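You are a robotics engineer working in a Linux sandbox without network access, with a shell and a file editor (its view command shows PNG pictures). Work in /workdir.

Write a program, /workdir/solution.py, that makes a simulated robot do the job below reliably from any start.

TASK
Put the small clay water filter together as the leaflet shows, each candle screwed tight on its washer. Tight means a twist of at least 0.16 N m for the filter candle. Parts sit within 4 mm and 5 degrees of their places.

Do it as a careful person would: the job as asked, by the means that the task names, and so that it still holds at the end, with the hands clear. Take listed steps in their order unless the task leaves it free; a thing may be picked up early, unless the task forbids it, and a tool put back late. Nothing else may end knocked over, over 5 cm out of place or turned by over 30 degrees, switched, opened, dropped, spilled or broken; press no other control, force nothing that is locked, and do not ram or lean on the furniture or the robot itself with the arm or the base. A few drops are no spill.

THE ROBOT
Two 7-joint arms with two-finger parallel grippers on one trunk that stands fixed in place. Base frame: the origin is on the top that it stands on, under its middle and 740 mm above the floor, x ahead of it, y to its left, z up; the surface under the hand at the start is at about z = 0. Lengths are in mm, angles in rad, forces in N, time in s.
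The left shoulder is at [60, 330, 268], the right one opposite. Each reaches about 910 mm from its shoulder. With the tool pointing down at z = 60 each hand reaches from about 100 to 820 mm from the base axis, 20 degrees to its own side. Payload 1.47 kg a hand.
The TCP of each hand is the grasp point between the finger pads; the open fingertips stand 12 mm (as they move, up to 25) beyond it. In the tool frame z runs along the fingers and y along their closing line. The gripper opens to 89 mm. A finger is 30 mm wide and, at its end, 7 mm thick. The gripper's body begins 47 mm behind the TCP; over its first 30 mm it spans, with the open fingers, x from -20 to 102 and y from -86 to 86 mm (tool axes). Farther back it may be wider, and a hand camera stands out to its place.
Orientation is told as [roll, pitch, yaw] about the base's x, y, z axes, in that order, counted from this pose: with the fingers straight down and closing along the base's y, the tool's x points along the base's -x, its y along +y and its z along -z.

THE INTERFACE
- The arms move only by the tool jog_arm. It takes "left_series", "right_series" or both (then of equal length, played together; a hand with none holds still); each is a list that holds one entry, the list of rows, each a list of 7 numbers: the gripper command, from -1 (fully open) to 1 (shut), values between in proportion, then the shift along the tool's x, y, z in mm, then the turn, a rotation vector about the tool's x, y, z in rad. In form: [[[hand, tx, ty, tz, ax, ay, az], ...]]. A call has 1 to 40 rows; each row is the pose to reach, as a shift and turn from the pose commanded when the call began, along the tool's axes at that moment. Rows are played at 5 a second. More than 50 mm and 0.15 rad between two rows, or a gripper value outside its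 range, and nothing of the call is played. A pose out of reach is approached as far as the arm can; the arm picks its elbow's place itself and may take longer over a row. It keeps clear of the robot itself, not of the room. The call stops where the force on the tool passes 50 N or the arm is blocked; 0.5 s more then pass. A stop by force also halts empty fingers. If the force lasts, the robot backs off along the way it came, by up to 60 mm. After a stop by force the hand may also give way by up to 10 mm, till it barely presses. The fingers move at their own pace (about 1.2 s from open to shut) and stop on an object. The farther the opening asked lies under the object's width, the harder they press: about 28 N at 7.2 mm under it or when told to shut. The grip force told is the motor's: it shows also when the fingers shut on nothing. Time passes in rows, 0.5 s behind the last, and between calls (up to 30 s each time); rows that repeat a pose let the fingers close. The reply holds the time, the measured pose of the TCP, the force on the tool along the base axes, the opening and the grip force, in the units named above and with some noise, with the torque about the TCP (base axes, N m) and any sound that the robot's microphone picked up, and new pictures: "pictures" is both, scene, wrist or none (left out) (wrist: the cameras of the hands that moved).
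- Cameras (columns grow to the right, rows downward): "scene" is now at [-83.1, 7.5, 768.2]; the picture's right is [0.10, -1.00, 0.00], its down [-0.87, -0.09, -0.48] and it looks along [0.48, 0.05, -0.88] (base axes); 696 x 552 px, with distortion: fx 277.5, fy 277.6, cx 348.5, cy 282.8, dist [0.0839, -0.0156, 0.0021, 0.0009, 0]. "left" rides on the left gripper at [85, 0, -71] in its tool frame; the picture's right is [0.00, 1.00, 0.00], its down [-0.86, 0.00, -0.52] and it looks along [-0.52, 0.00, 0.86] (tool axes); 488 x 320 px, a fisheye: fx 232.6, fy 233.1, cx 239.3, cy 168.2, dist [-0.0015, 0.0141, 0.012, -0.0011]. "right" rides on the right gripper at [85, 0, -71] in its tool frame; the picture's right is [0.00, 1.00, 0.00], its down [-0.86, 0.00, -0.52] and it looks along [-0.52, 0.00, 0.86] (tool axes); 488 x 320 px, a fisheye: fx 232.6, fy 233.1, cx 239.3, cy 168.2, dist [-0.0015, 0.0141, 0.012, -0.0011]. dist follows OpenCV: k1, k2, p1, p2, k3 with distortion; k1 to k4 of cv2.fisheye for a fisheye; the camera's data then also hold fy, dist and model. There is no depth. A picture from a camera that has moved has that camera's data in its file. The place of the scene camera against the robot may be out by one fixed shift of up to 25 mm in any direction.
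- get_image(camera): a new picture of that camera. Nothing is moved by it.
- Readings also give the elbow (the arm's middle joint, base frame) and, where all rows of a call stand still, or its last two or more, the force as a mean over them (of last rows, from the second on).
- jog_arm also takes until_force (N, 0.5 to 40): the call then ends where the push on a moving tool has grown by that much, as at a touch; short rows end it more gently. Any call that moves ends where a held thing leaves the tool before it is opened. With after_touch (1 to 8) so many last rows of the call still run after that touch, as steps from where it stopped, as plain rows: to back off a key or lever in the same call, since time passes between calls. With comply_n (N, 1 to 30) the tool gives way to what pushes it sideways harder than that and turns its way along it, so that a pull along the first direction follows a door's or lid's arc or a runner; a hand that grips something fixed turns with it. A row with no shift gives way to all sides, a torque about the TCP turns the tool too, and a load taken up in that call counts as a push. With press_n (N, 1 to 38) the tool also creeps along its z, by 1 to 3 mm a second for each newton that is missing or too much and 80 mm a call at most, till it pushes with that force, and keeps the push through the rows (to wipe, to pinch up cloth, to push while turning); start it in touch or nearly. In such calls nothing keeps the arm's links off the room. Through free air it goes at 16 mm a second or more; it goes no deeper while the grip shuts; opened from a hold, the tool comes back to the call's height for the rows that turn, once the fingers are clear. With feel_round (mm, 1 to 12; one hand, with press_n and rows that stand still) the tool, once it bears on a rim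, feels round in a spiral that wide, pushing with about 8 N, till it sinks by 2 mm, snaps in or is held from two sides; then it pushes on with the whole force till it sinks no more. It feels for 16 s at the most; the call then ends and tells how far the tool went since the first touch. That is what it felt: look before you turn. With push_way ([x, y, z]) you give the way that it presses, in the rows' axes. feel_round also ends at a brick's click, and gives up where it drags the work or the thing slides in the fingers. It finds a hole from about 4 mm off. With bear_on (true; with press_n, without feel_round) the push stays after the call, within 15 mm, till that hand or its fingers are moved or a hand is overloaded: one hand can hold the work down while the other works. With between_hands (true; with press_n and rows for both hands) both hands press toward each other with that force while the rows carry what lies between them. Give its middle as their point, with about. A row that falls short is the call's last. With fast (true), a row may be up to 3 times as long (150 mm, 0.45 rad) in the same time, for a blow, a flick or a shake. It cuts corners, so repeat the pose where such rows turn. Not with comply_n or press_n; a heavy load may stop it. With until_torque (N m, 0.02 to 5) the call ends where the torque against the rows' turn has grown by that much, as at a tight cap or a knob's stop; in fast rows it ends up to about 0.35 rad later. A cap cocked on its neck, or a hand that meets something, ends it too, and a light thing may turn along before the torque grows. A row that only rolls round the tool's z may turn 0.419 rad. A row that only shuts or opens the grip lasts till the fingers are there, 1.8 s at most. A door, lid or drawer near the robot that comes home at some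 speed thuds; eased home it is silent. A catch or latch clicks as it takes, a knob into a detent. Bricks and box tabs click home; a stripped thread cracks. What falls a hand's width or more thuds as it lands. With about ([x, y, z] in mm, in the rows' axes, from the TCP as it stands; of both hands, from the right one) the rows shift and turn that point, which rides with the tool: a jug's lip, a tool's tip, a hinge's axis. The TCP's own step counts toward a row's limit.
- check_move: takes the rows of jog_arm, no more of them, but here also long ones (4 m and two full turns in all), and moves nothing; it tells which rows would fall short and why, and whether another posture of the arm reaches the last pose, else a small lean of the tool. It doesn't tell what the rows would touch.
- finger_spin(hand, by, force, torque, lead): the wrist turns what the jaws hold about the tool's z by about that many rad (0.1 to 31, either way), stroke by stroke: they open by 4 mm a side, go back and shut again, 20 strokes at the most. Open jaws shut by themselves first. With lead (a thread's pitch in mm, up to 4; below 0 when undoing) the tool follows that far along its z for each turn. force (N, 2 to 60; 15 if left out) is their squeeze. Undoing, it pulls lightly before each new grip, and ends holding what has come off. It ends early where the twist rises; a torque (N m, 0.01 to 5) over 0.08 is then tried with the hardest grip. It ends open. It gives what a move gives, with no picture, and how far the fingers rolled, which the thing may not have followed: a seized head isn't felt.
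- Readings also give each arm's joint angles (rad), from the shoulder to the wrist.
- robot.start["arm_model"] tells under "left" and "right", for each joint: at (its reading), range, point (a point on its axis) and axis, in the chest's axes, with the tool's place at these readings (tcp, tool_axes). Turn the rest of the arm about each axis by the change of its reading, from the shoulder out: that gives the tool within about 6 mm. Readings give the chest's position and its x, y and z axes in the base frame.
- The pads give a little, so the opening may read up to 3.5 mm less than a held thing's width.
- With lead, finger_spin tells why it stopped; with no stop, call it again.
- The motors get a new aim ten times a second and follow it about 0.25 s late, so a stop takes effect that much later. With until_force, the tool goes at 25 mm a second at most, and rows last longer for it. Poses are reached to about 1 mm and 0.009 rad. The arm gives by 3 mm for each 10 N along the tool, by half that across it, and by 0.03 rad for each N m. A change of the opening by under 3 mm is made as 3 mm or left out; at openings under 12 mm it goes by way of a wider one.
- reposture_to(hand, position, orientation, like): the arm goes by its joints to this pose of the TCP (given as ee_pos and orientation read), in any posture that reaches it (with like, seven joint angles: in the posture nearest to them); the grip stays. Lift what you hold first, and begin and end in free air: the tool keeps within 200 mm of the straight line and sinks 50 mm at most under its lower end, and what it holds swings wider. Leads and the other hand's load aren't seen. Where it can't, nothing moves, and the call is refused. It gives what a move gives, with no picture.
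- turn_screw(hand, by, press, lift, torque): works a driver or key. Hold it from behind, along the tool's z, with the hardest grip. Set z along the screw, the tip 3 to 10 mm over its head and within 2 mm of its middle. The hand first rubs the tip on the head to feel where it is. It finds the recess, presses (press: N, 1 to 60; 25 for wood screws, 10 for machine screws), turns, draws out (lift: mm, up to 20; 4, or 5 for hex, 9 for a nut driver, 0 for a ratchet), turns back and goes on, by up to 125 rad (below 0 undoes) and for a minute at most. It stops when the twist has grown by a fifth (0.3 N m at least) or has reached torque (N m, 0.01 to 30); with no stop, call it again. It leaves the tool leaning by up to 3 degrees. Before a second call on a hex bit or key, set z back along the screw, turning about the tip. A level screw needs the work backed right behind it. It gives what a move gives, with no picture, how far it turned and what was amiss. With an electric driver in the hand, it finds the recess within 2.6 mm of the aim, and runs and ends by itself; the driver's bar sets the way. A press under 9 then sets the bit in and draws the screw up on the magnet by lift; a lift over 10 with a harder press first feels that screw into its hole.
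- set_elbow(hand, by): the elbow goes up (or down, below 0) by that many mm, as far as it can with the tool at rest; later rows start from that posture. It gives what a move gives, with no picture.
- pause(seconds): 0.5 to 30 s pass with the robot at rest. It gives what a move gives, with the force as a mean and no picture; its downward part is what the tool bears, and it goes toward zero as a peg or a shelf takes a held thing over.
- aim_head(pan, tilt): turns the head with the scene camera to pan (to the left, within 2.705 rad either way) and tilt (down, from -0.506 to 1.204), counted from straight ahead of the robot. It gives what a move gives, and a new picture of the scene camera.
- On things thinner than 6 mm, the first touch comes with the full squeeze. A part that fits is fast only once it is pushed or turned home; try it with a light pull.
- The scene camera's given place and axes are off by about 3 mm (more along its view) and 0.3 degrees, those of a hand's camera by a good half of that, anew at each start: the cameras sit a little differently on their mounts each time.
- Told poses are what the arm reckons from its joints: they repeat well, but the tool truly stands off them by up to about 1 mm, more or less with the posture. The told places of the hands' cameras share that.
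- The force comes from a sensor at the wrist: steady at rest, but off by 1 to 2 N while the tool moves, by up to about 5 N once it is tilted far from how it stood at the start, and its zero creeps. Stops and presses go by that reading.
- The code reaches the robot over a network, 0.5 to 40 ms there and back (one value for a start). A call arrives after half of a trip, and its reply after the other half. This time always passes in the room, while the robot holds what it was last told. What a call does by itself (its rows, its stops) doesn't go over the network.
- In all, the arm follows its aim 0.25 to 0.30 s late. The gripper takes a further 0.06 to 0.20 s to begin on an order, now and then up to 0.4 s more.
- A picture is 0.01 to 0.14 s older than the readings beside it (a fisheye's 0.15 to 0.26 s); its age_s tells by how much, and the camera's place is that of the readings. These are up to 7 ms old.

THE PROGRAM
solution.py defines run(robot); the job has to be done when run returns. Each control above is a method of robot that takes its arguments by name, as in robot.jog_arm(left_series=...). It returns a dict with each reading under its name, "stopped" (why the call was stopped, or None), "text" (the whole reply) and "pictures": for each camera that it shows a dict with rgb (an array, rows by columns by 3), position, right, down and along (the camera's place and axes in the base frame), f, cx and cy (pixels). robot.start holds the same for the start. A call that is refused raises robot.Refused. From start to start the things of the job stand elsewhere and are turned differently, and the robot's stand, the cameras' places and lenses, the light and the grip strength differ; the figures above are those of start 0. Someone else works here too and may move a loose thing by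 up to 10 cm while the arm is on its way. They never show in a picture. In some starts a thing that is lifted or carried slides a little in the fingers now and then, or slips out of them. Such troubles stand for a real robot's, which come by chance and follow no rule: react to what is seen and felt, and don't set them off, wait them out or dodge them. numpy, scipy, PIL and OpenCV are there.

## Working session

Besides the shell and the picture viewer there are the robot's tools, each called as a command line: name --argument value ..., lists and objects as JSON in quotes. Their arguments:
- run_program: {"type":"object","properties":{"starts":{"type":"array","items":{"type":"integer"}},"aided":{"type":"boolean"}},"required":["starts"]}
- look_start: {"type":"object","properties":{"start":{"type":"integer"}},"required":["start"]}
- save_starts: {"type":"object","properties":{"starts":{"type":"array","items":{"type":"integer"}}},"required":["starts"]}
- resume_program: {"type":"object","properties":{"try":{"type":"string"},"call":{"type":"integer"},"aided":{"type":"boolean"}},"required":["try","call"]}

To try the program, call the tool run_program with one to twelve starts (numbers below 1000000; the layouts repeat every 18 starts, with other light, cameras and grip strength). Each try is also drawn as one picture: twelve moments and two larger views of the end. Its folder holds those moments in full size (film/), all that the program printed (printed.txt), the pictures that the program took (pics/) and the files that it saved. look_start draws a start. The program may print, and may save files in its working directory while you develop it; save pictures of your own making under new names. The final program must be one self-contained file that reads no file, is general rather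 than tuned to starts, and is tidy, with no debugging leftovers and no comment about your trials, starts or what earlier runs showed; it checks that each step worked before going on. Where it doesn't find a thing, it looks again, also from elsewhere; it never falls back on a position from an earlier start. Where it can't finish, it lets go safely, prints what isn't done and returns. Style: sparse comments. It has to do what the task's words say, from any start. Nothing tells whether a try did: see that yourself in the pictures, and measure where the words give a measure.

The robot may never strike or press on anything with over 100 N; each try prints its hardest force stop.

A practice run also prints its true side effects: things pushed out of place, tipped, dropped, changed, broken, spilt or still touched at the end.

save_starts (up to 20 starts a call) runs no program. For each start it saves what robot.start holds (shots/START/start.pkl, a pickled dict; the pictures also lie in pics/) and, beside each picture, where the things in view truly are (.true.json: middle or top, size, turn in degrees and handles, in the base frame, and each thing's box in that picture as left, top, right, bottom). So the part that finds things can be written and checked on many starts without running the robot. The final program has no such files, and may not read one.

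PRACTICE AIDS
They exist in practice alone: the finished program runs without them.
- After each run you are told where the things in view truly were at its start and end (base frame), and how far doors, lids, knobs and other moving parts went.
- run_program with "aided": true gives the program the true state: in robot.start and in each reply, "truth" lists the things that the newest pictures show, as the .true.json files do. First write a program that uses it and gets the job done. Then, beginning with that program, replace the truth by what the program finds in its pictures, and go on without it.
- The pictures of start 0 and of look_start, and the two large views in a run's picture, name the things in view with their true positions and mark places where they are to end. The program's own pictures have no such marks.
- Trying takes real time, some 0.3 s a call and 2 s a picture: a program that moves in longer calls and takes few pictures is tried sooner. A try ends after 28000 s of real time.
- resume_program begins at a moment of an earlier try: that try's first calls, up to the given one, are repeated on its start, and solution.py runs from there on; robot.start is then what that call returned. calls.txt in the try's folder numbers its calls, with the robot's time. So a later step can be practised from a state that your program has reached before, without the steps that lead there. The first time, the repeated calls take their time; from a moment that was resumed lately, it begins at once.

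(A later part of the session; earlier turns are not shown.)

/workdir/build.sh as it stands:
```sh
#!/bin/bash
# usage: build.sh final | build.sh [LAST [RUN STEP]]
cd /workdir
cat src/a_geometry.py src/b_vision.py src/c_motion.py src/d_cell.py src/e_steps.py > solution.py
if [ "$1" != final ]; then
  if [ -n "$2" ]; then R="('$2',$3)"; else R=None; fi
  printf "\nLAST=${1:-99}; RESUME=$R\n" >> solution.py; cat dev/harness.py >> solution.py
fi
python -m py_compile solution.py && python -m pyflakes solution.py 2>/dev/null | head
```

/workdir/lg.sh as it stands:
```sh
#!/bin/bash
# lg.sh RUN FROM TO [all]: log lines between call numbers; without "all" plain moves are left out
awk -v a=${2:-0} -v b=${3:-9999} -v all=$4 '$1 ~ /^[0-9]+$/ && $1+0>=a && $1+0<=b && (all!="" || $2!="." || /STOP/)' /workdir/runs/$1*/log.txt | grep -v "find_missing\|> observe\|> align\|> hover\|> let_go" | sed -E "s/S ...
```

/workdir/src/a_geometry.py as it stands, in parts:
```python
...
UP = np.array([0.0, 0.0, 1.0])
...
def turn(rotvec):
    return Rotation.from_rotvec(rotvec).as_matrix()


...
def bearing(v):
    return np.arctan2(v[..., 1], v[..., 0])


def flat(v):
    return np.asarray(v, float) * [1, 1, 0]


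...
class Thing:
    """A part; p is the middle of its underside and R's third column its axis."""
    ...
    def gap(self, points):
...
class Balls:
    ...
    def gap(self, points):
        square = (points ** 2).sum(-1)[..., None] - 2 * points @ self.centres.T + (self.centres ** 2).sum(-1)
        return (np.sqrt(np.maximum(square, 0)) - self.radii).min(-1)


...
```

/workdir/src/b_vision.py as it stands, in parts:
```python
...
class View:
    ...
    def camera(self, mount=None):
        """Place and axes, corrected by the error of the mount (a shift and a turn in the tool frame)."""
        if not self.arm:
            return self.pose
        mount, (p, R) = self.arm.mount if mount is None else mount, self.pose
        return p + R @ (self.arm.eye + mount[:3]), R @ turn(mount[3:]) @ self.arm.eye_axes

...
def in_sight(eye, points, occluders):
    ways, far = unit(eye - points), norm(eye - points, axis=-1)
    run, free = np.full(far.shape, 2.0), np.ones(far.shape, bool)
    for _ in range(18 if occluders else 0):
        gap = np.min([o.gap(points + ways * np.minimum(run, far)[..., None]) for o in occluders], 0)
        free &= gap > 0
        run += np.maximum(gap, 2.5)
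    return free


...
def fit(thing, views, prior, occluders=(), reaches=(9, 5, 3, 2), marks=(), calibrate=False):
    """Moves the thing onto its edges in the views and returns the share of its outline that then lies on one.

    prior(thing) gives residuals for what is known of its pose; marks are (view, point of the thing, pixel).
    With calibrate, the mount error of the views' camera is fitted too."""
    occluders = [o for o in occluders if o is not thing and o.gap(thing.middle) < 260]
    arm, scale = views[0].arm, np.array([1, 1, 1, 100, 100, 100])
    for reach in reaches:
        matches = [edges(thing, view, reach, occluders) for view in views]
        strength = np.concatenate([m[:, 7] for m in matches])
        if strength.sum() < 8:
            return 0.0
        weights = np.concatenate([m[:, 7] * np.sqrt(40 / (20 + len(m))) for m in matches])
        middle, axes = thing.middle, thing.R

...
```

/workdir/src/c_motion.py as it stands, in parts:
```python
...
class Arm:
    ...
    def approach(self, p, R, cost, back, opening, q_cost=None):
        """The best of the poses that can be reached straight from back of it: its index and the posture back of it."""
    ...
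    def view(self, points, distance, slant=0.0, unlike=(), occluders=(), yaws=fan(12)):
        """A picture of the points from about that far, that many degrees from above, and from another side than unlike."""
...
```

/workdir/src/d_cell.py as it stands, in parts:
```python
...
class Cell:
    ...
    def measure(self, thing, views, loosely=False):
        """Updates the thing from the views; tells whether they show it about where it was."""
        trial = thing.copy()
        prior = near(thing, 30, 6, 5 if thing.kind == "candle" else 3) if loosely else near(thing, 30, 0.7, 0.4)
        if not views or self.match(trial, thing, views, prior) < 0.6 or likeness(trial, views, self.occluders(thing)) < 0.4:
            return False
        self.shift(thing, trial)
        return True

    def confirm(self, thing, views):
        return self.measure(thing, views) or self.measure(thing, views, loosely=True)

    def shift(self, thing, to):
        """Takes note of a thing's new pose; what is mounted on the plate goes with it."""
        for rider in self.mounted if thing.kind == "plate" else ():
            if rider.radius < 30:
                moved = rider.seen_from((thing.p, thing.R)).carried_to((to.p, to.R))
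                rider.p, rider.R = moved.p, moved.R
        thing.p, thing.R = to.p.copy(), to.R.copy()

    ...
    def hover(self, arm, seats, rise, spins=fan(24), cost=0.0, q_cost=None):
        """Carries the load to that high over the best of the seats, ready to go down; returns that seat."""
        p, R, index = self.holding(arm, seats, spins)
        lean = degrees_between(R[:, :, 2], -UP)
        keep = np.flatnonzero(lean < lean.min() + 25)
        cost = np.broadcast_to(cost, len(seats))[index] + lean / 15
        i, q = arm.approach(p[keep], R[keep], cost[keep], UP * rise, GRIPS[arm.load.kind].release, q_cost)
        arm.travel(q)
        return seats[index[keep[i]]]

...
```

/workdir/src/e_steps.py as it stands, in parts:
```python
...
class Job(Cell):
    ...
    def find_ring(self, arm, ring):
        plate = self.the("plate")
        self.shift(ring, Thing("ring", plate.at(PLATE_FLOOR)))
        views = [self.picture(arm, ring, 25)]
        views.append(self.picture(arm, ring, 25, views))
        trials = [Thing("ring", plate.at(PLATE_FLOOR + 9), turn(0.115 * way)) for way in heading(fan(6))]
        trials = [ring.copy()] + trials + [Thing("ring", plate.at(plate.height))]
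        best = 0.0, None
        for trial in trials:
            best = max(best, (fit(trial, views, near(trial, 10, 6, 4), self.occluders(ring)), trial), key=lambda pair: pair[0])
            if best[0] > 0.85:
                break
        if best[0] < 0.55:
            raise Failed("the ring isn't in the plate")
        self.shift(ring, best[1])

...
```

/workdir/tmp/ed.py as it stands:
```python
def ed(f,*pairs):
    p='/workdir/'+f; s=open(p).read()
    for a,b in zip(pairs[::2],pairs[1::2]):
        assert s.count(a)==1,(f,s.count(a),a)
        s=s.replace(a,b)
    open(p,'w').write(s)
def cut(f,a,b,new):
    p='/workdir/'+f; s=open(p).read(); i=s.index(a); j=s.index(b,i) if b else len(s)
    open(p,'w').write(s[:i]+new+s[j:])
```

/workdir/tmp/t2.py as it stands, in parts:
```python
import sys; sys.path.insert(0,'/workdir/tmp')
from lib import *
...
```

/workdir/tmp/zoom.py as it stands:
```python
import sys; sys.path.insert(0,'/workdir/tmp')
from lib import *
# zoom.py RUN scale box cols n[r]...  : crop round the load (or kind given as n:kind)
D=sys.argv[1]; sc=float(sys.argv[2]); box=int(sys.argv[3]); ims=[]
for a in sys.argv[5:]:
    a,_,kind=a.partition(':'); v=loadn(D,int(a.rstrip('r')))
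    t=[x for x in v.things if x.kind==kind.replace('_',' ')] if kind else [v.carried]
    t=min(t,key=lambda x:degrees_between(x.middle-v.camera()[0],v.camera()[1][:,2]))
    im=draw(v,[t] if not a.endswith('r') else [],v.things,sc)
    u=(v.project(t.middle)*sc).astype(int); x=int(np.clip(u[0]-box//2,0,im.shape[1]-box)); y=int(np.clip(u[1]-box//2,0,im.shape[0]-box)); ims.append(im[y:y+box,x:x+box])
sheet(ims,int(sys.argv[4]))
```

resume_program --try "021_start3" --call 111 --aided true

```text
start 3: the program ran to its end; ended at 195 s after 28 calls; force stops 0; side effects: filter washer2 is still touched; picture: runs/028_start3/film.png
truly, at the start (base frame, mm): candle plate middle [117.0, -145.0, 27.0], turned 45.0 degrees; rubber washer middle [197.0, -327.0, 21.0], turned 45.0 degrees; rubber washer middle [236.0, -287.0, 21.0], turned 45.0 degrees; rubber washer middle [276.0, -247.0, 21.0], turned 45.0 degrees; sealing ring middle [325.0, -134.0, 23.0], turned 45.0 degrees; upper clay pot middle [598.0, 336.0, 71.0], turned 45.0 degrees; clay lid middle [587.0, 127.0, 35.0], turned 45.0 degrees; filter candle middle [748.0, 309.0, 34.0], turned -122.0 degrees; filter candle middle [707.0, 207.0, 34.0], turned 69.0 degrees; filter candle middle [480.0, 203.0, 34.0], turned -36.0 degrees; lower clay pot middle [393.0, 59.0, 85.0], turned 45.0 degrees; filter board middle [407.0, 46.0, 10.0], turned 45.0 degrees; filter leaflet middle [414.0, 448.0, 133.0], turned 44.0 degrees
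truly, at the end (base frame, mm): candle plate middle [371.0, 81.0, 164.0], turned 79.0 degrees; rubber washer middle [197.0, -327.0, 21.0], turned 45.0 degrees; rubber washer middle [236.0, -287.0, 21.0], turned 45.0 degrees; rubber washer middle [388.0, 94.0, 238.0], turned 60.0 degrees; sealing ring middle [325.0, -134.0, 23.0], turned 45.0 degrees; upper clay pot middle [598.0, 336.0, 71.0], turned 45.0 degrees; clay lid middle [587.0, 127.0, 35.0], turned 45.0 degrees; filter candle middle [219.0, -10.0, 34.0], turned 180.0 degrees; filter candle middle [708.0, 208.0, 34.0], turned 69.0 degrees; filter candle middle [478.0, 204.0, 34.0], turned -36.0 degrees; lower clay pot middle [393.0, 59.0, 85.0], turned 45.0 degrees; filter board middle [407.0, 46.0, 10.0], turned 45.0 degrees; filter leaflet middle [414.0, 448.0, 133.0], turned 44.0 degrees
the right hand has no free way in; trying again
the right hand has no free way in; trying again
the right hand has no free way in; trying again
the right hand has no free way in; trying again
the right hand has no free way in; trying again
^^^^
RuntimeError: dev budget
```

```bash
cd /workdir && ./lg.sh 028 111 1200 | grep -v '= approach' | head -150
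```

```text
 111 #### step 3 call 111 cpu 1
 111 > place_washer 0
 111 > pick R <washer [274.2 -246.2 21.] tilt 0.0>
 116 = measure True q0.93 [v26] <washer [275.5 -248. 21.1] tilt 0.0> err[-0.5 -1. 0.1] tt0 ty45.0
 119 = measure True q0.97 [v26,v27] <washer [275.5 -248. 21.7] tilt 0.0> err[-0.5 -1. 0.7] tt0 ty45.0
 127 = measure True q0.94 [v28] <plate [371. 80.7 164.9] tilt 0.1> err[-0. -0.3 0.9] tt0 ty79.0 yaw 48.6 [0, 1]
 127 ! approach Blocked the right hand has no free way in
 127 ! hover Blocked the right hand has no free way in
 127 ! place_washer Blocked the right hand has no free way in
 127 > recover the right hand has no free way in 1
 127 > set_aside R
 127 ! approach Blocked the right hand has no free way in
 127 ! hover Blocked the right hand has no free way in
 127 ! set_aside Blocked the right hand has no free way in
 127 > place_washer 0
 130 = measure True q0.94 [v29] <plate [370.9 80.7 165.2] tilt 0.3> err[-0.1 -0.3 1.2] tt0 ty79.0 yaw 48.3 [0, 1]
 130 ! approach Blocked the right hand has no free way in
 130 ! hover Blocked the right hand has no free way in
 130 ! place_washer Blocked the right hand has no free way in
 130 > recover the right hand has no free way in 2
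 130 > set_aside R
 130 ! approach Blocked the right hand has no free way in
 130 ! hover Blocked the right hand has no free way in
 130 ! set_aside Blocked the right hand has no free way in
 130 > place_washer 0
 133 = measure True q0.94 [v30] <plate [370.9 80.7 165.3] tilt 0.4> err[-0.1 -0.3 1.3] tt0 ty79.0 yaw 48.3 [0, 1]
 133 ! approach Blocked the right hand has no free way in
 133 ! hover Blocked the right hand has no free way in
 133 ! place_washer Blocked the right hand has no free way in
 133 > recover the right hand has no free way in 3
 133 > set_aside R
 133 ! approach Blocked the right hand has no free way in
 133 ! hover Blocked the right hand has no free way in
 133 ! set_aside Blocked the right hand has no free way in
 133 > place_washer 0
 136 = measure True q0.94 [v31] <plate [370.9 80.8 165.4] tilt 0.5> err[-0.1 -0.2 1.4] tt0 ty79.0 yaw 48.3 [0, 1]
 136 ! approach Blocked the right hand has no free way in
 136 ! hover Blocked the right hand has no free way in
 136 ! place_washer Blocked the right hand has no free way in
 136 > recover the right hand has no free way in 4
 136 > set_aside R
 136 ! approach Blocked the right hand has no free way in
 136 ! hover Blocked the right hand has no free way in
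 136 ! set_aside Blocked the right hand has no free way in
 136 > place_washer 0
 139 = measure True q0.94 [v32] <plate [371. 80.8 165.5] tilt 0.5> err[-0. -0.2 1.5] tt0 ty79.0 yaw 48.3 [0, 1]
 139 ! approach Blocked the right hand has no free way in
 139 ! hover Blocked the right hand has no free way in
 139 ! place_washer Blocked the right hand has no free way in
 139 > recover the right hand has no free way in 5
 139 > set_aside R
 139 ! approach Blocked the right hand has no free way in
 139 ! hover Blocked the right hand has no free way in
 139 ! set_aside Blocked the right hand has no free way in
 139 > place_washer 0
 140 Traceback (most recent call last):
 140 #### end cpu 7
```

```bash
cd /workdir && python - <<'E'
import sys; sys.path.insert(0,'/workdir/tmp')
from ed import *
ed('src/d_cell.py',
'''        i, q = arm.approach(p[keep], R[keep], cost[keep], UP * rise,''','''        i, q = arm.approach(p[keep] + UP * 3, R[keep], cost[keep], UP * (rise - 3),''',
'''            return False
        self.shift(thing, trial)
        return True
''','''            return False
        if thing in self.mounted:
            trial = Thing(thing.kind, flat(trial.middle) + UP * thing.p[2], turn(UP * bearing(trial.R[:, 0])))
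        self.shift(thing, trial)
        return True
''')
E
./build.sh 12 021_start3 3
```

```text
(no output)
```

resume_program --try "021_start3" --call 111 --aided true

```text
start 3: the program ran to its end; ended at 935 s after 417 calls; force stops 0; side effects: filter upper is still touched; picture: runs/029_start3/film.png
truly, at the start (base frame, mm): candle plate middle [117.0, -145.0, 27.0], turned 45.0 degrees; rubber washer middle [197.0, -327.0, 21.0], turned 45.0 degrees; rubber washer middle [236.0, -287.0, 21.0], turned 45.0 degrees; rubber washer middle [276.0, -247.0, 21.0], turned 45.0 degrees; sealing ring middle [325.0, -134.0, 23.0], turned 45.0 degrees; upper clay pot middle [598.0, 336.0, 71.0], turned 45.0 degrees; clay lid middle [587.0, 127.0, 35.0], turned 45.0 degrees; filter candle middle [748.0, 309.0, 34.0], turned -122.0 degrees; filter candle middle [707.0, 207.0, 34.0], turned 69.0 degrees; filter candle middle [480.0, 203.0, 34.0], turned -36.0 degrees; lower clay pot middle [393.0, 59.0, 85.0], turned 45.0 degrees; filter board middle [407.0, 46.0, 10.0], turned 45.0 degrees; filter leaflet middle [414.0, 448.0, 133.0], turned 44.0 degrees
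truly, at the end (base frame, mm): candle plate middle [371.0, 81.0, 164.0], turned 44.0 degrees; sealing ring middle [372.0, 81.0, 164.0], turned 45.0 degrees; upper clay pot middle [334.0, -4.0, 479.0], turned -45.0 degrees; clay lid middle [587.0, 127.0, 35.0], turned 45.0 degrees; filter candle middle [411.0, 92.0, 210.0], turned 100.0 degrees; filter candle middle [359.0, 41.0, 210.0], turned -90.0 degrees; filter candle middle [341.0, 111.0, 210.0], turned -94.0 degrees; lower clay pot middle [392.0, 59.0, 85.0], turned 44.0 degrees
the plate isn't where it was; trying again
Traceback (most recent call last):
  File "solution.py", line 1946, in run
    try: _run(_Robot(robot))
         ~~~~^^^^^^^^^^^^^^^
  File "solution.py", line 1831, in run
    job.attempt(step)
    ~~~~~~~~~~~^^^^^^
  File "solution.py", line 1928, in _att
    try: return _attempt(s,step,*a,**k)
                ~~~~~~~~^^^^^^^^^^^^^^^
  File "solution.py", line 1492, in attempt
    return step()
  File "solution.py", line 1806, in place_upper_pot
    plate = self.the("plate")
  File "solution.py", line 1144, in the
    return next(t for t in self.things if t.kind == kind)
StopIteration
```

```bash
cd /workdir && ./lg.sh 029 111 1200 | grep -v '= approach' | head -130
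```

```text
 111 #### step 3 call 111 cpu 1
 111 > place_washer 0
 111 > pick R <washer [274.2 -246.2 21.] tilt 0.0>
 116 = measure True q0.93 [v26] <washer [275.8 -248. 21.1] tilt 0.0> err[-0.2 -1. 0.1] tt0 ty45.0
 119 = measure True q0.94 [v26,v27] <washer [275.7 -248. 21.7] tilt 0.0> err[-0.3 -1. 0.7] tt0 ty45.0
 127 = measure True q0.94 [v28] <plate [371. 80.5 164.] tilt 0.0> err[0. -0.5 0.] tt0 ty79.0 yaw 48.9 [0, 1]
 130 = check_load q0.69/0.69 v29 mid [3.5 0.3 19.3] axis [-11.2 -0.1 -56.2] err[0.4 -0.4 0.6] tt0 ty75.0
 130 = measure True q0.97 [v28,v29] <plate [371. 80.5 164.] tilt 0.0> err[0. -0.5 0.] tt0 ty79.0 yaw 48.9 [0, 1]
 135 . jog r t196 [399.2 112.6 196.6] w 34.0 g 9.4 F [-0.2 0.5 0.] Mz 0.01 q7 -0.33 force': 1.5} STOP 8
 135 = lower False off [0.6 -0.3 14.]
 137 . jog r t199 [399.9 113.1 198.2] w 34.0 g 9.8 F [-0.2 -0.1 0.2] Mz -0.01 q7 -0.34 force': 1.5} STOP 7
 137 = lower False off [1.2 0.4 15.6]
 139 . jog r t202 [399.9 114.5 198.9] w 34.0 g 10.0 F [-0.1 0.4 0.7] Mz 0.0 q7 -0.33 force': 1.5} STOP 6
 139 = lower False off [1.3 1.6 16.3]
 141 . jog r t206 [398.7 113.8 197.4] w 34.0 g 10.1 F [0.1 -0.4 0.5] Mz -0.01 q7 -0.33 force': 1.5} STOP 8
 141 = lower False off [0.1 1.1 14.8]
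 143 . jog r t211 [398. 113. 188.2] w 34.0 g 9.4 F [0.3 0.2 0.5] Mz -0.01 q7 -0.33 force': 1.5} STOP 17
 143 = lower True off [-0.6 0.3 5.6]
 150 = measure True q0.77 [v30,v31] <washer [398.5 112.9 163.6] tilt 0.8> err[0.5 -0.1 0.6] tt0 ty75.0
 150 #### step 4 call 150 cpu 4
 150 > place_washer 1
 150 > pick R <washer [234.4 -285.9 21.] tilt 0.0>
 154 = measure True q0.93 [v32] <washer [236.9 -286.7 21.1] tilt 0.0> err[0.9 0.3 0.1] tt0 ty45.0
 157 = measure True q0.89 [v32,v33] <washer [236.7 -286.9 22.2] tilt 0.0> err[0.7 0.1 1.2] tt0 ty45.0
 165 = measure True q0.92 [v34] <plate [371.4 80.1 164.] tilt 0.0> err[0.4 -0.9 0.] tt0 ty79.0 yaw 48.8 [0, 1, 2]
 168 = check_load q0.90/0.90 v35 mid [6.7 0.6 18.6] axis [-20.4 -2.5 -53.5] err[-0. -0.4 1.5] tt2 ty105.0
 168 = measure True q0.91 [v34,v35] <plate [371.6 80.2 164.] tilt 0.0> err[0.6 -0.8 0.] tt0 ty79.0 yaw 48.9 [0, 1, 2]
 171 . jog r t247 [330. 88.9 198.1] w 34.0 g 7.5 F [-0.1 0. -0.1] Mz 0.01 q7 -0.68 force': 1.5} STOP 6
 171 = lower False off [-0.2 0.1 15.3]
 173 . jog r t252 [331.1 89.9 190.4] w 34.4 g 9.5 F [-0.2 0.1 0.7] Mz 0.0 q7 -0.68 force': 1.5} STOP 15
 173 = lower True off [0.8 1. 7.6]
 180 = measure True q0.80 [v36,v37] <washer [330.6 88.9 163.5] tilt 1.1> err[0.6 -0.1 0.5] tt0 ty105.0
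 180 #### step 5 call 180 cpu 8
 180 > place_washer 2
 180 > pick R <washer [194.5 -325.2 21.] tilt 0.0>
 180 ! approach Blocked the right hand has no free way in
 180 ! pick Blocked the right hand has no free way in
 182 > pick L <washer [194.5 -325.2 21.] tilt 0.0>
 187 = measure True q0.93 [v38] <washer [195.3 -325.4 21.1] tilt 0.0> err[-1.7 1.6 0.1] tt0 ty45.0
 190 = measure True q0.97 [v38,v39] <washer [195.3 -325.7 21.7] tilt 0.0> err[-1.7 1.3 0.7] tt0 ty45.0
 197 = measure True q0.92 [v40] <plate [370.4 80.7 164.] tilt 0.0> err[-0.6 -0.3 0.] tt0 ty79.0 yaw 49.0 [0, 1, 2]
 200 = check_load q0.89/0.89 v41 mid [6.4 0.1 18.7] axis [-20.2 2.3 -53.6] err[-1.1 0.6 1.1] tt3 ty105.0
 200 = measure True q0.92 [v40,v41] <plate [370.5 80.6 164.] tilt 0.0> err[-0.5 -0.4 0.] tt0 ty79.0 yaw 48.9 [0, 1, 2]
 202 . jog l t295 [383. 41.3 198.2] w 35.6 g 10.2 F [0.2 -0.2 0.2] Mz -0.02 q7 1.91 force': 1.5} STOP 7
 202 = lower False off [-0.3 0.1 15.4]
 204 . jog l t298 [384.7 41.3 199.1] w 36.0 g 13.9 F [0.1 0. 0.4] Mz -0.03 q7 1.91 force': 1.5} STOP 6
 204 = lower False off [1.4 0.1 16.3]
 206 . jog l t301 [383.9 42.5 197.6] w 36.0 g 13.1 F [0.2 -0.1 0.1] Mz -0.02 q7 1.90 force': 1.5} STOP 7
 206 = lower False off [0.6 1.2 14.8]
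 208 . jog l t306 [382.9 42.2 189.4] w 36.0 g 13.1 F [0.4 -0.3 0.8] Mz -0.02 q7 1.88 force': 1.5} STOP 16
 208 = lower True off [-0.4 0.9 6.6]
 215 = measure True q0.84 [v42,v43] <washer [383.4 40.7 163.3] tilt 0.4> err[-1.6 -0.3 0.3] tt0 ty105.0
 215 #### step 6 call 215 cpu 12
 215 > mount_candle 0
 217 > pick R <candle [216.4 -9.3 34.5] tilt 90.0>
 222 = measure True q0.90 [v44] <candle [219.2 -10.7 34.7] tilt 90.0> err[0.2 -0.7 0.7] tt90 ty180.0
 225 = measure True q0.89 [v44,v45] <candle [219.4 -10.7 35.] tilt 89.9> err[0.4 -0.7 1.] tt90 ty180.0
 229 > hand_over R
 233 = check_load q0.75/0.75 v46 mid [14.4 0.5 10.7] axis [57.3 0.1 0.5] err[0.5 -1. 0.3] tt45 ty-176.0
 243 = measure True q0.94 [v47] <plate [369.8 80.8 164.] tilt 0.0> err[-1.2 -0.2 0.] tt0 ty79.0 yaw 49.0 [0, 2]
 246 = check_load q0.71/0.71 v48 mid [0.7 0.2 34.6] axis [0.3 0.6 -57.3] err[-0.6 -0.5 -0.3] tt0 ty-174.0
 246 = measure True q0.96 [v47,v48] <plate [370. 80.8 164.] tilt 0.0> err[-1. -0.2 0.] tt0 ty79.0 yaw 48.9 [0, 1]
 248 . jog l t368 [396.9 112.3 251.3] w 43.6 g 27.7 F [0.6 -0.6 -1.1] Mz 0.03 q7 2.15 force': 1.5} STOP 12
 248 = lower True off [-0.8 0.5 -0.]
 248 > screw L
 249 = twisting -0.010
 268 . jog l t442 [401.4 111.6 245.5] w 44.0 g 27.0 F [0.4 -0.2 1.1] Mz -0.04 q7 -1.66 torque': 0.08} STOP 25
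 269 = twisting -0.010
 271 = twisting 0.030
 273 = twisting 0.200
 275 = twisting 0.170
 277 = twisting 0.210
 279 = twisting 0.260
 281 = twisting 0.270
 283 = twisting 0.340
 285 #### step 7 call 285 cpu 17
 285 > mount_candle 1
 285 > pick L <candle [478.5 203.9 34.5] tilt 90.0>
 290 = measure True q0.89 [v49] <candle [477.1 204.5 34.4] tilt 90.0> err[-0.9 0.5 0.4] tt90 ty-36.0
 293 = measure True q0.91 [v49,v50] <candle [477.2 204.3 34.2] tilt 90.0> err[-0.8 0.3 0.2] tt90 ty-36.0
 297 > hand_over L
 301 = check_load q0.74/0.74 v51 mid [14.9 0. 14.5] axis [56.4 -0.3 9.9] err[-1.5 0.2 -0.] tt45 ty3.0
 312 = measure True q0.88 [v52] <plate [369.8 82.9 164.] tilt 0.0> err[-0.2 -0.1 0.] tt0 ty67.0 yaw 36.4 [2]
 315 = measure True q0.94 [v53] <plate [370.1 83.2 164.] tilt 0.0> err[0.1 0.2 0.] tt0 ty67.0 yaw 36.4 []
 318 = measure True q0.94 [v54] <plate [370.2 82.2 164.] tilt 0.0> err[0.2 -0.8 0.] tt0 ty67.0 yaw 36.5 [1, 2]
 322 = check_load q0.51/0.53 v55 mid [0.2 0.7 35.1] axis [2.5 0.3 -57.2] err[-0. 0.8 -0.9] tt1 ty-85.0
 322 = measure True q0.95 [v54,v55] <plate [370.2 82.6 164.] tilt 0.0> err[0.2 -0.4 0.] tt0 ty67.0 yaw 36.5 [1, 2]
 324 . jog r t523 [333.5 99.6 254.4] w 43.2 g 27.5 F [0.2 0.2 -1.] Mz 0.0 q7 -2.43 force': 1.5} STOP 10
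 324 = lower True off [0.3 0.6 2.6]
 324 > screw R
 325 = twisting 0.010
 351 . jog r t622 [331.7 97.9 246.] w 43.6 g 27.2 F [0.3 0.2 -0.1] Mz -0.08 q7 1.09 torque': 0.08} STOP 27
 352 = twisting -0.060
 354 = twisting 0.090
 356 = twisting 0.120
 358 = twisting 0.160
 360 = twisting 0.190
 362 = twisting 0.240
 364 = twisting 0.240
 366 = twisting 0.250
 368 = twisting 0.290
 370 = twisting 0.350
 372 #### step 8 call 372 cpu 25
 372 > mount_candle 2
 374 > pick L <candle [703.7 206. 34.5] tilt 90.0>
 378 = measure True q0.91 [v56] <candle [705.1 207.9 34.3] tilt 90.0> err[-1.9 -0.1 0.3] tt90 ty69.0
 381 = measure True q0.91 [v56,v57] <candle [705.3 207.8 33.8] tilt 90.0> err[-1.7 -0.2 -0.2] tt90 ty69.0
 385 > hand_over L
 388 = check_load q0.77/0.77 v58 mid [15.1 0.4 12.2] axis [57.3 0.4 0.3] err[-1.6 0.6 -0.7] tt45 ty-3.0
 398 = measure True q0.91 [v59] <plate [369.4 79.2 164.] tilt 0.0> err[0.4 -0.8 0.] tt0 ty60.0 yaw 36.5 []
 401 = measure True q0.92 [v60] <plate [369. 78.9 164.] tilt 0.0> err[0. -1.1 0.] tt0 ty60.0 yaw 29.9 [2]
 404 = check_load q0.54/0.55 v61 mid [-1. 0.7 35.3] axis [2.2 0.7 -57.3] err[-0.6 1.2 -0.1] tt0 ty-95.0
 404 = measure True q0.93 [v60,v61] <plate [369. 79.6 164.] tilt 0.0> err[-0. -0.4 0.] tt0 ty60.0 yaw 30.0 [2]
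 406 . jog r t704 [369.7 36.3 255.] w 43.6 g 27.1 F [1.3 0.3 -0.2] Mz 0.02 q7 -2.30 force': 1.5} STOP 10
 406 = lower True off [0.6 -0.1 2.9]
 406 > screw R
 407 = twisting 0.020
 435 . jog r t809 [367.8 37.5 247.3] w 43.2 g 27.3 F [-0.7 0.5 0.5] Mz -0.08 q7 1.06 torque': 0.08} STOP 26
 436 = twisting -0.060
 438 = twisting 0.080
 440 = twisting 0.100
 442 = twisting 0.120
 444 = twisting 0.150
 446 = twisting 0.190
 448 = twisting 0.220
 450 = twisting 0.220
 452 = twisting 0.310
 454 = twisting 0.340
 456 #### step 9 call 456 cpu 32
 456 > centre_plate
```

```bash
cd /workdir && ./lg.sh 029 456 1200 | head -40; W=110 ./lg.sh 029 324 372 all | grep -v twisting
```

```text
 456 #### step 9 call 456 cpu 32
 456 > centre_plate
 462 = measure True q0.93 [v62,v63] <plate [372.2 80.7 164.] tilt 0.0> err[0.2 -0.3 0.] tt0 ty50.0 yaw 30.0 []
 462 = measure True q0.89 [v62,v63] <lower pot [370.7 81.1 83.8] tilt 0.0> err[0.2 -0.2 -1.2] tt0 ty44.0
 462 = approach [365. 39. 244.5] z[0. 0. -10.] x[-5. 8.7 0.] cost 0.0 q[0.9 -0. 0. 1.8 -0. 1.3 -1.2]
 474 = measure True q0.97 [v64,v65] <plate [370.3 81.5 164.] tilt 0.0> err[-0.7 0.5 0.] tt0 ty44.0 yaw 14.2 []
 474 = measure True q0.88 [v64,v65] <lower pot [370.5 81.1 83.8] tilt 0.0> err[0. -0.2 -1.2] tt0 ty44.0
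 474 #### step 10 call 474 cpu 36
 474 > place_ring
 474 > pick R <ring [324. -133.8 21.2] tilt 0.0>
 474 = approach [376.2 -186. 42.5] z[0. 0. -10.] x[7.1 7.1 0.] cost 0.0 q[0.4 -0.2 0. 2.6 -0. 0.7 -0.4]
 479 = measure True q0.91 [v66] <ring [324.2 -134.3 21.5] tilt 0.1> err[-0.8 -0.3 -1.5] tt0 ty45.0
 479 = approach [376.4 -186.5 42.8] z[0. 0. -10.] x[7.1 7.1 0.] cost 0.0 q[0.4 -0.2 0. 2.6 -0. 0.7 -0.4]
 482 = measure True q0.86 [v66,v67] <ring [324.7 -134.3 22.4] tilt 0.5> err[-0.3 -0.3 -0.6] tt0 ty45.0
 490 = measure True q0.89 [v68] <plate [371.3 81.4 164.] tilt 0.0> err[0.3 0.4 0.] tt0 ty44.0 yaw 15.0 []
 490 = approach [423.6 28.9 209.4] z[-0. 0. -10.] x[7.1 7.1 -0.] cost 0.0 q[0.8 0.1 0. 1.7 0. 1.3 -0.]
 493 = check_load q0.90/0.90 v69 mid [0.2 -73.7 19.8] axis [0.6 0.3 -57.3] err[-0.3 0.2 0.9] tt0 ty45.0
 496 = check_load q0.54/0.62 v70 mid [0.6 -72.9 19.5] axis [1.1 0.4 -57.3] err[0.3 -0.1 0.7] tt1 ty45.0
 496 = measure True q0.72 [v68,v70] <plate [371.1 81. 164.] tilt 0.0> err[0.1 -0. 0.] tt0 ty44.0 yaw 15.0 []
 506 = find_ring q0.58 <ring [372.4 81.1 164.9] tilt 1.6> err[0.4 0.1 0.9] tt0 ty45.0
 506 #### step 11 call 506 cpu 43
 506 > stack upper pot <plate [371.1 81. 164.] tilt 0.0> 16.5 112 13.5
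 508 > pick L <upper pot [595.9 335.3 70.5] tilt 0.0>
 508 = approach [575.5 411.2 122.] z[-0.4 1.5 -9.9] x[9.7 2.6 -0.] cost 0.0 q[-0.1 0.2 0. 1.9 -0.2 1.1 0.3]
 512 = measure True q0.96 [v73] <upper pot [596.5 334.5 70.5] tilt 0.1> err[-0.5 -1.5 -0.5] tt0 ty45.0
 512 = approach [517.9 334.5 122.] z[-1.6 0. -9.9] x[-0. -10. 0.] cost 0.0 q[-0. 0.2 0. 1.9 -0. 1.2 -1.6]
 515 = measure True q0.95 [v73,v74] <upper pot [596.3 334.6 70.5] tilt 0.1> err[-0.7 -1.4 -0.5] tt0 ty45.0
 522 = measure False q0.53 [v75] <plate [371.1 81. 164.] tilt 0.0> err[0.1 -0. 0.] tt0 ty44.0 yaw 15.0 []
 522 = measure False q0.53 [v75] <plate [371.1 81. 164.] tilt 0.0> err[0.1 -0. 0.] tt0 ty44.0 yaw 15.0 []
 528 ! observe Lost the plate isn't where it was
 528 ! stack Lost the plate isn't where it was
 528 > recover the plate isn't where it was 1
 528 Traceback (most recent call last):
 528 #### end cpu 49
 324 . jog r t523 [333.5 99.6 254.4] w 43.2 g 27.5 F [0.2 0.2 -1.] Mz 0.0 q7 -2.43 force': 1.5} STOP 10
 324 = lower True off [0.3 0.6 2.6]
 324 > screw R
 326 . jog r t532 [332.8 101.5 252.8] w 43.2 g 26.8 F [-0.1 -0.2 -1.3] Mz 0.01 q7 2.71 torque': 0.08} 
 327 . jog r t533 [332.9 101.5 253.] w 56.4 g 0.1 F [-0.1 -0.1 -0.1] Mz 0.01 q7 2.71 
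 328 . jog r t534 [331.7 100. 252.9] w 56.4 g 0.1 F [0.3 0.3 -0.4] Mz 0.01 q7 2.71 
 329 . jog r t537 [331.2 99.9 252.5] w 56.4 g 0.1 F [-0.2 0.3 0.1] Mz 0.01 q7 -2.68 
 330 . jog r t539 [331.4 99.6 252.9] w 43.6 g 27.6 F [0.1 -0.2 0.1] Mz -0.01 q7 -2.68 
 331 . jog r t551 [331.3 99.6 251.5] w 43.6 g 27.1 F [0.1 -0.3 -0.2] Mz 0.03 q7 2.68 torque': 0.08} 
 332 . jog r t552 [331.3 99.6 251.5] w 56.0 g 0.0 F [0.1 0. -0.3] Mz 0.02 q7 2.68 
 333 . jog r t553 [331.3 99.6 251.4] w 56.0 g 0.1 F [0.1 0. -0.2] Mz 0.02 q7 2.68 
 334 . jog r t556 [330.8 99.8 251.2] w 56.0 g 0.0 F [-0.3 -0.1 0.1] Mz 0.0 q7 -2.67 
 335 . jog r t558 [331.1 99.7 251.3] w 44.0 g 27.6 F [-0.2 -0.2 0.4] Mz 0.0 q7 -2.67 
 336 . jog r t572 [331.2 99.3 249.6] w 44.0 g 27.3 F [0.4 0.3 0.1] Mz 0.02 q7 2.68 torque': 0.08} 
 337 . jog r t573 [331.2 99.3 249.6] w 56.0 g 0.1 F [0.3 0.3 0.1] Mz 0.01 q7 2.68 
 338 . jog r t574 [331.1 99.3 249.6] w 56.0 g 0.1 F [0.2 0.2 0.1] Mz 0.01 q7 2.68 
 339 . jog r t578 [331.4 98.3 248.8] w 56.0 g 0.0 F [0.1 0.2 -0.2] Mz 0.01 q7 -2.68 
 340 . jog r t580 [330.9 99.9 248.8] w 56.0 g 0.0 F [-0.5 0.3 -0.1] Mz 0.01 q7 -2.67 
 341 . jog r t581 [331.2 98.9 248.9] w 56.0 g 0.0 F [0.2 0.3 -0.2] Mz 0.02 q7 -2.68 
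 342 . jog r t583 [331.1 99.1 249.] w 43.6 g 27.1 F [-0.1 0.2 -0.1] Mz 0.03 q7 -2.68 
 343 . jog r t584 [331. 99.3 248.8] w 43.6 g 27.3 F [-0.2 0.5 0.] Mz 0.05 q7 -2.18 torque': 0.08} 
 344 . jog r t593 [331.6 99.3 248.] w 43.6 g 27.4 F [0.6 -0.1 -0.1] Mz 0.02 q7 0.12 torque': 0.08} 
 345 . jog r t601 [331.3 98.5 247.3] w 43.6 g 26.8 F [-0.1 0.1 -0.1] Mz 0.04 q7 2.39 torque': 0.08} 
 346 . jog r t602 [331.3 98.5 247.2] w 55.5 g 0.1 F [0. -0.1 -0.1] Mz 0.01 q7 2.40 
 347 . jog r t603 [331.3 98.4 247.3] w 55.5 g 0.0 F [0. 0.1 0.] Mz 0.01 q7 2.40 
 348 . jog r t606 [330.9 98.5 247.1] w 55.5 g 0.1 F [-0.2 -0.1 -0.1] Mz 0.0 q7 -2.67 
 349 . jog r t608 [330.8 98.4 247.2] w 43.6 g 26.9 F [-0.3 -0.3 0.1] Mz 0.01 q7 -2.67 
 350 . jog r t617 [331.5 98.8 246.4] w 43.6 g 27.2 F [1. 1.8 -0.1] Mz 0.03 q7 -0.38 torque': 0.08} 
 351 . jog r t622 [331.7 97.9 246.] w 43.6 g 27.2 F [0.3 0.2 -0.1] Mz -0.08 q7 1.09 torque': 0.08} STOP 27
 353 . jog r t624 [331.7 98.1 246.] w 43.6 g 27.4 F [0.7 -0.4 -0.1] Mz 0.12 q7 1.12 
 355 . jog r t626 [332.1 98.2 246.] w 43.6 g 27.2 F [1. -0.1 -0.1] Mz 0.14 q7 1.16 
 357 . jog r t628 [332.1 98.3 246.] w 43.6 g 27.4 F [2.7 1.3 -0.4] Mz 0.19 q7 1.19 
 359 . jog r t630 [332.2 98.8 246.] w 43.6 g 26.6 F [3.3 1.3 -0.1] Mz 0.22 q7 1.23 
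 361 . jog r t631 [332.1 98.6 246.3] w 43.2 g 26.7 F [3.1 2.8 -0.2] Mz 0.28 q7 1.25 
 363 . jog r t633 [332.3 98.6 246.7] w 43.2 g 26.2 F [3. 3. -0.1] Mz 0.3 q7 1.29 
 365 . jog r t635 [332.5 99.1 246.7] w 43.2 g 26.6 F [3.1 2.9 -0.3] Mz 0.29 q7 1.33 
 367 . jog r t637 [332.6 99. 247.] w 43.2 g 26.6 F [3.1 4. -0.2] Mz 0.38 q7 1.36 
 369 . jog r t638 [332.5 99.5 246.9] w 43.2 g 26.4 F [3.5 4.7 -0.3] Mz 0.4 q7 1.40 
 371 . jog r t641 [332.6 100.1 246.5] w 56.4 g 0.0 F [-0.4 -0.2 0.1] Mz 0.01 q7 1.39 
 372 . jog r t643 [331.4 98. 296.2] w 56.4 g 0.1 F [-0.1 -0.3 0.2] Mz 0.01 q7 1.41 
 372 #### step 8 call 372 cpu 25
 372 > mount_candle 2
```

View /workdir/runs/029_start3/film.png

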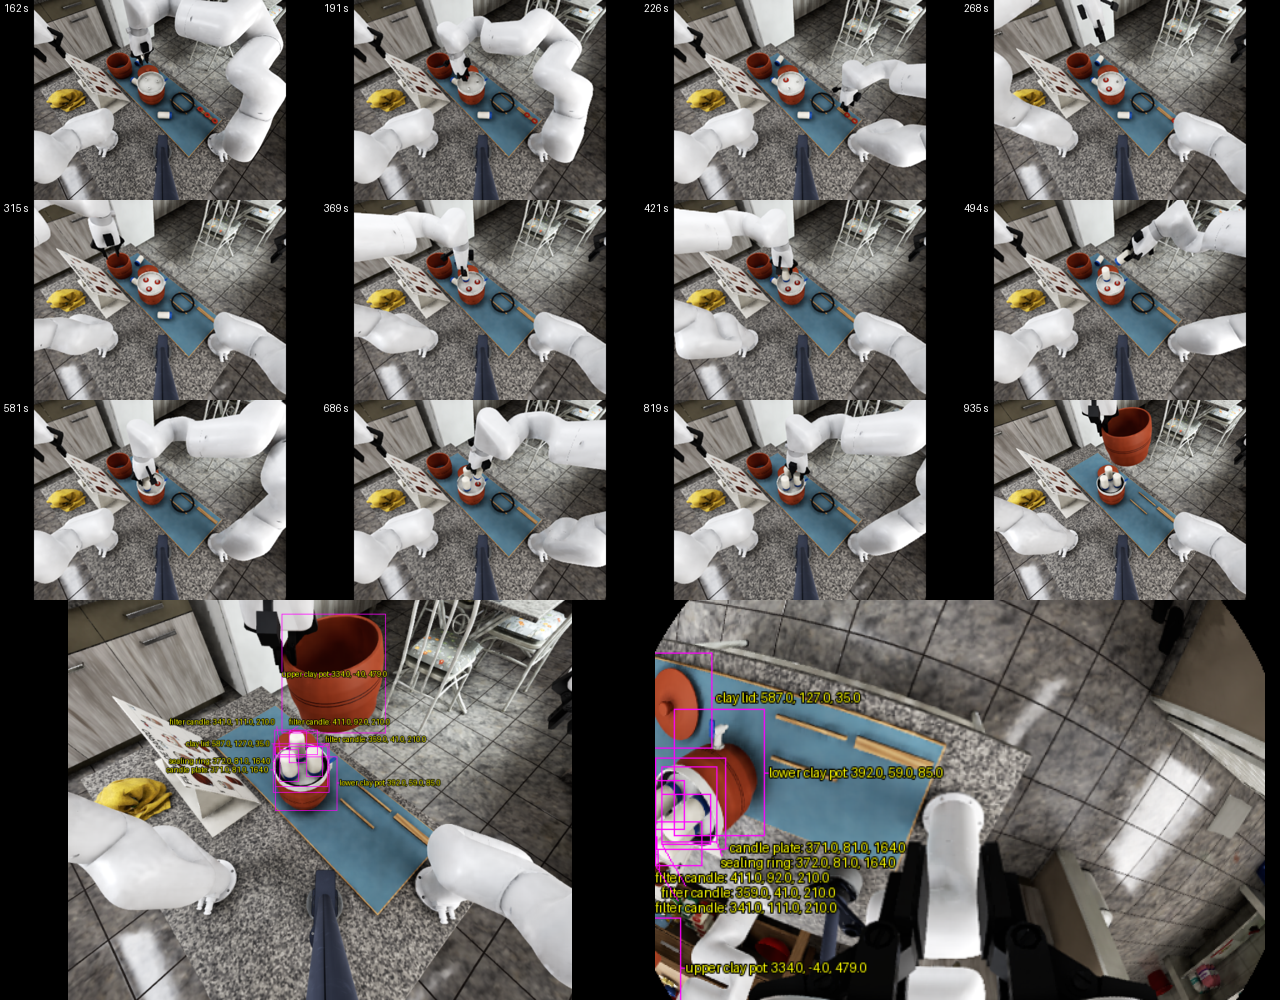

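```bash
cd /workdir && python tmp/zoom.py 029_start3 2.4 600 2 75:plate 70 71:ring 72:ring
```

```text
(no output)
```

View /workdir/tmp/v.png

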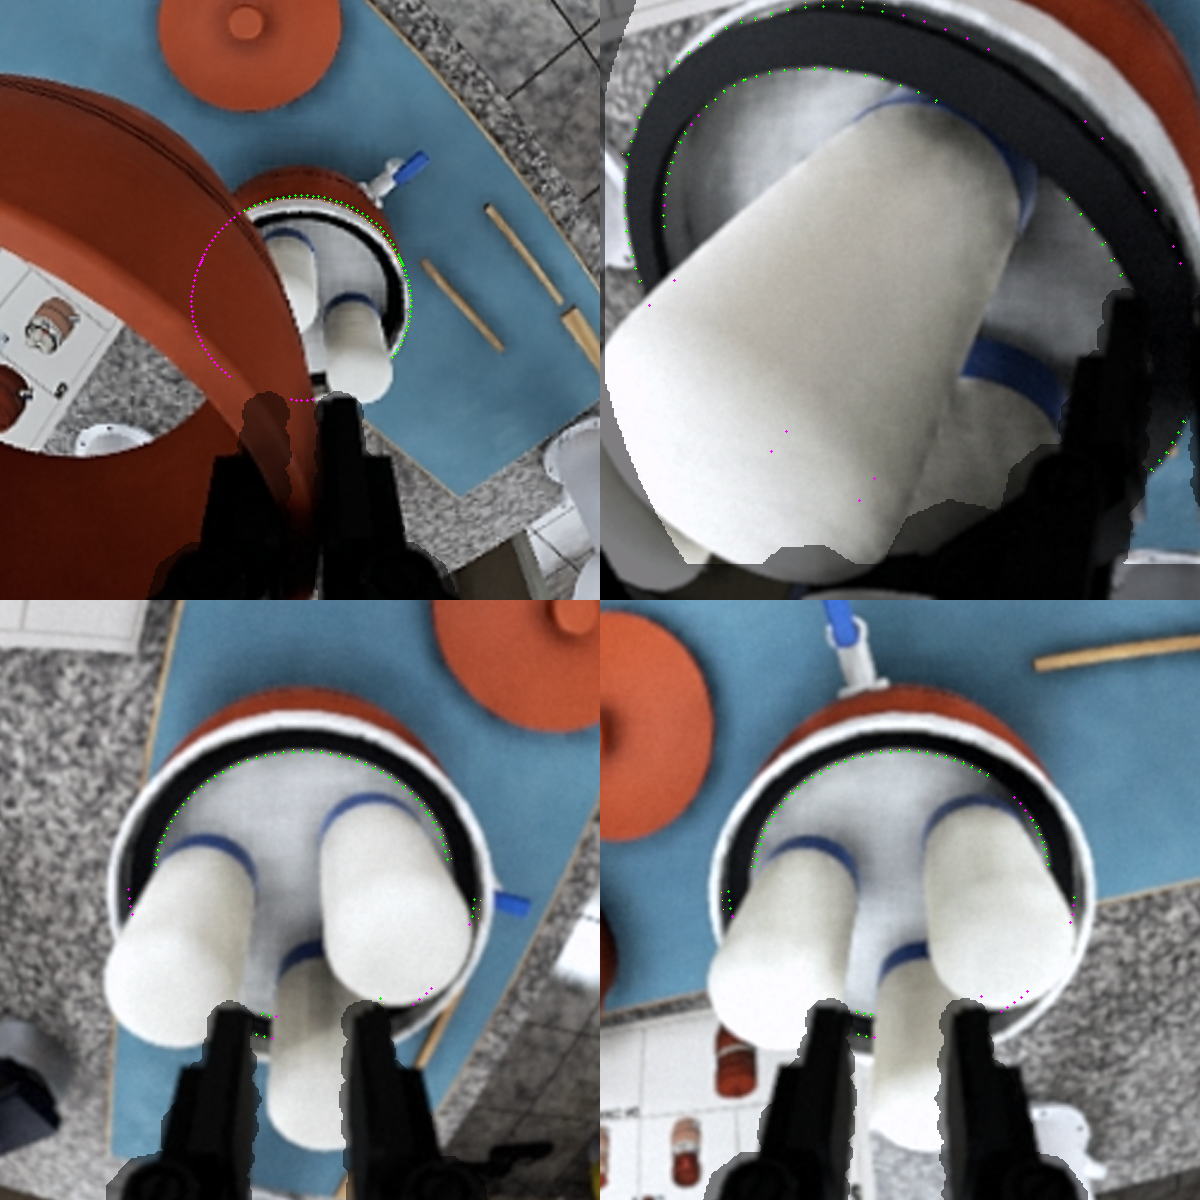

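```bash
cd /workdir && python - <<'E'
import sys; sys.path.insert(0,'/workdir/tmp')
from ed import *
ed('src/b_vision.py',
'''    occluders = [o for o in occluders if o is not thing and o.gap(thing.middle) < 260]
''','''    sight_lines = np.vstack([np.linspace(thing.middle, view.camera()[0], 16) for view in views])
    occluders = [o for o in occluders if o is not thing and o.gap(sight_lines).min() < thing.radius + thing.height / 2 + 20]
''',
'for _ in range(18 if occluders else 0):','for _ in range(22 if occluders else 0):')
ed('src/e_steps.py','if best[0] < 0.55:','if best[0] < 0.4:')
E
tail -3 runs/029_start3/calls.txt | cut -c1-150; head -3 runs/029_start3/calls.txt | cut -c1-150; ./build.sh 12 029_start3 11
```

```text
526 934.2 s reposture_to
527 935.3 s pause
528 935.3 s get_image
1 2.2 s reposture_to
2 4.4 s reposture_to
3 8.3 s reposture_to
```

resume_program --try "029_start3" --call 506 --aided true

```text
start 3: the program ran to its end; ended at 1021 s after 97 calls; force stops 0; side effects: none; picture: runs/030_start3/film.png
truly, at the start (base frame, mm): candle plate middle [117.0, -145.0, 27.0], turned 45.0 degrees; rubber washer middle [197.0, -327.0, 21.0], turned 45.0 degrees; rubber washer middle [236.0, -287.0, 21.0], turned 45.0 degrees; rubber washer middle [276.0, -247.0, 21.0], turned 45.0 degrees; sealing ring middle [325.0, -134.0, 23.0], turned 45.0 degrees; upper clay pot middle [598.0, 336.0, 71.0], turned 45.0 degrees; clay lid middle [587.0, 127.0, 35.0], turned 45.0 degrees; filter candle middle [748.0, 309.0, 34.0], turned -122.0 degrees; filter candle middle [707.0, 207.0, 34.0], turned 69.0 degrees; filter candle middle [480.0, 203.0, 34.0], turned -36.0 degrees; lower clay pot middle [393.0, 59.0, 85.0], turned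 45.0 degrees; filter board middle [407.0, 46.0, 10.0], turned 45.0 degrees; filter leaflet middle [414.0, 448.0, 133.0], turned 44.0 degrees
truly, at the end (base frame, mm): candle plate middle [371.0, 81.0, 164.0], turned 44.0 degrees; upper clay pot middle [371.0, 83.0, 225.0], turned 60.0 degrees; clay lid middle [585.0, 127.0, 35.0], turned 45.0 degrees; filter candle middle [411.0, 92.0, 210.0], turned 100.0 degrees; filter candle middle [359.0, 41.0, 210.0], turned -90.0 degrees; filter candle middle [341.0, 111.0, 210.0], turned -94.0 degrees; lower clay pot middle [392.0, 59.0, 85.0], turned 44.0 degrees; filter board middle [406.0, 46.0, 10.0], turned 45.0 degrees; filter leaflet middle [414.0, 448.0, 133.0], turned 44.0 degrees
the grasp missed the lid; trying again
the grasp missed the lid; trying again
the grasp missed the lid; trying again
the grasp missed the lid; trying again
the grasp missed the lid; trying again
^^^^
RuntimeError: dev budget
```

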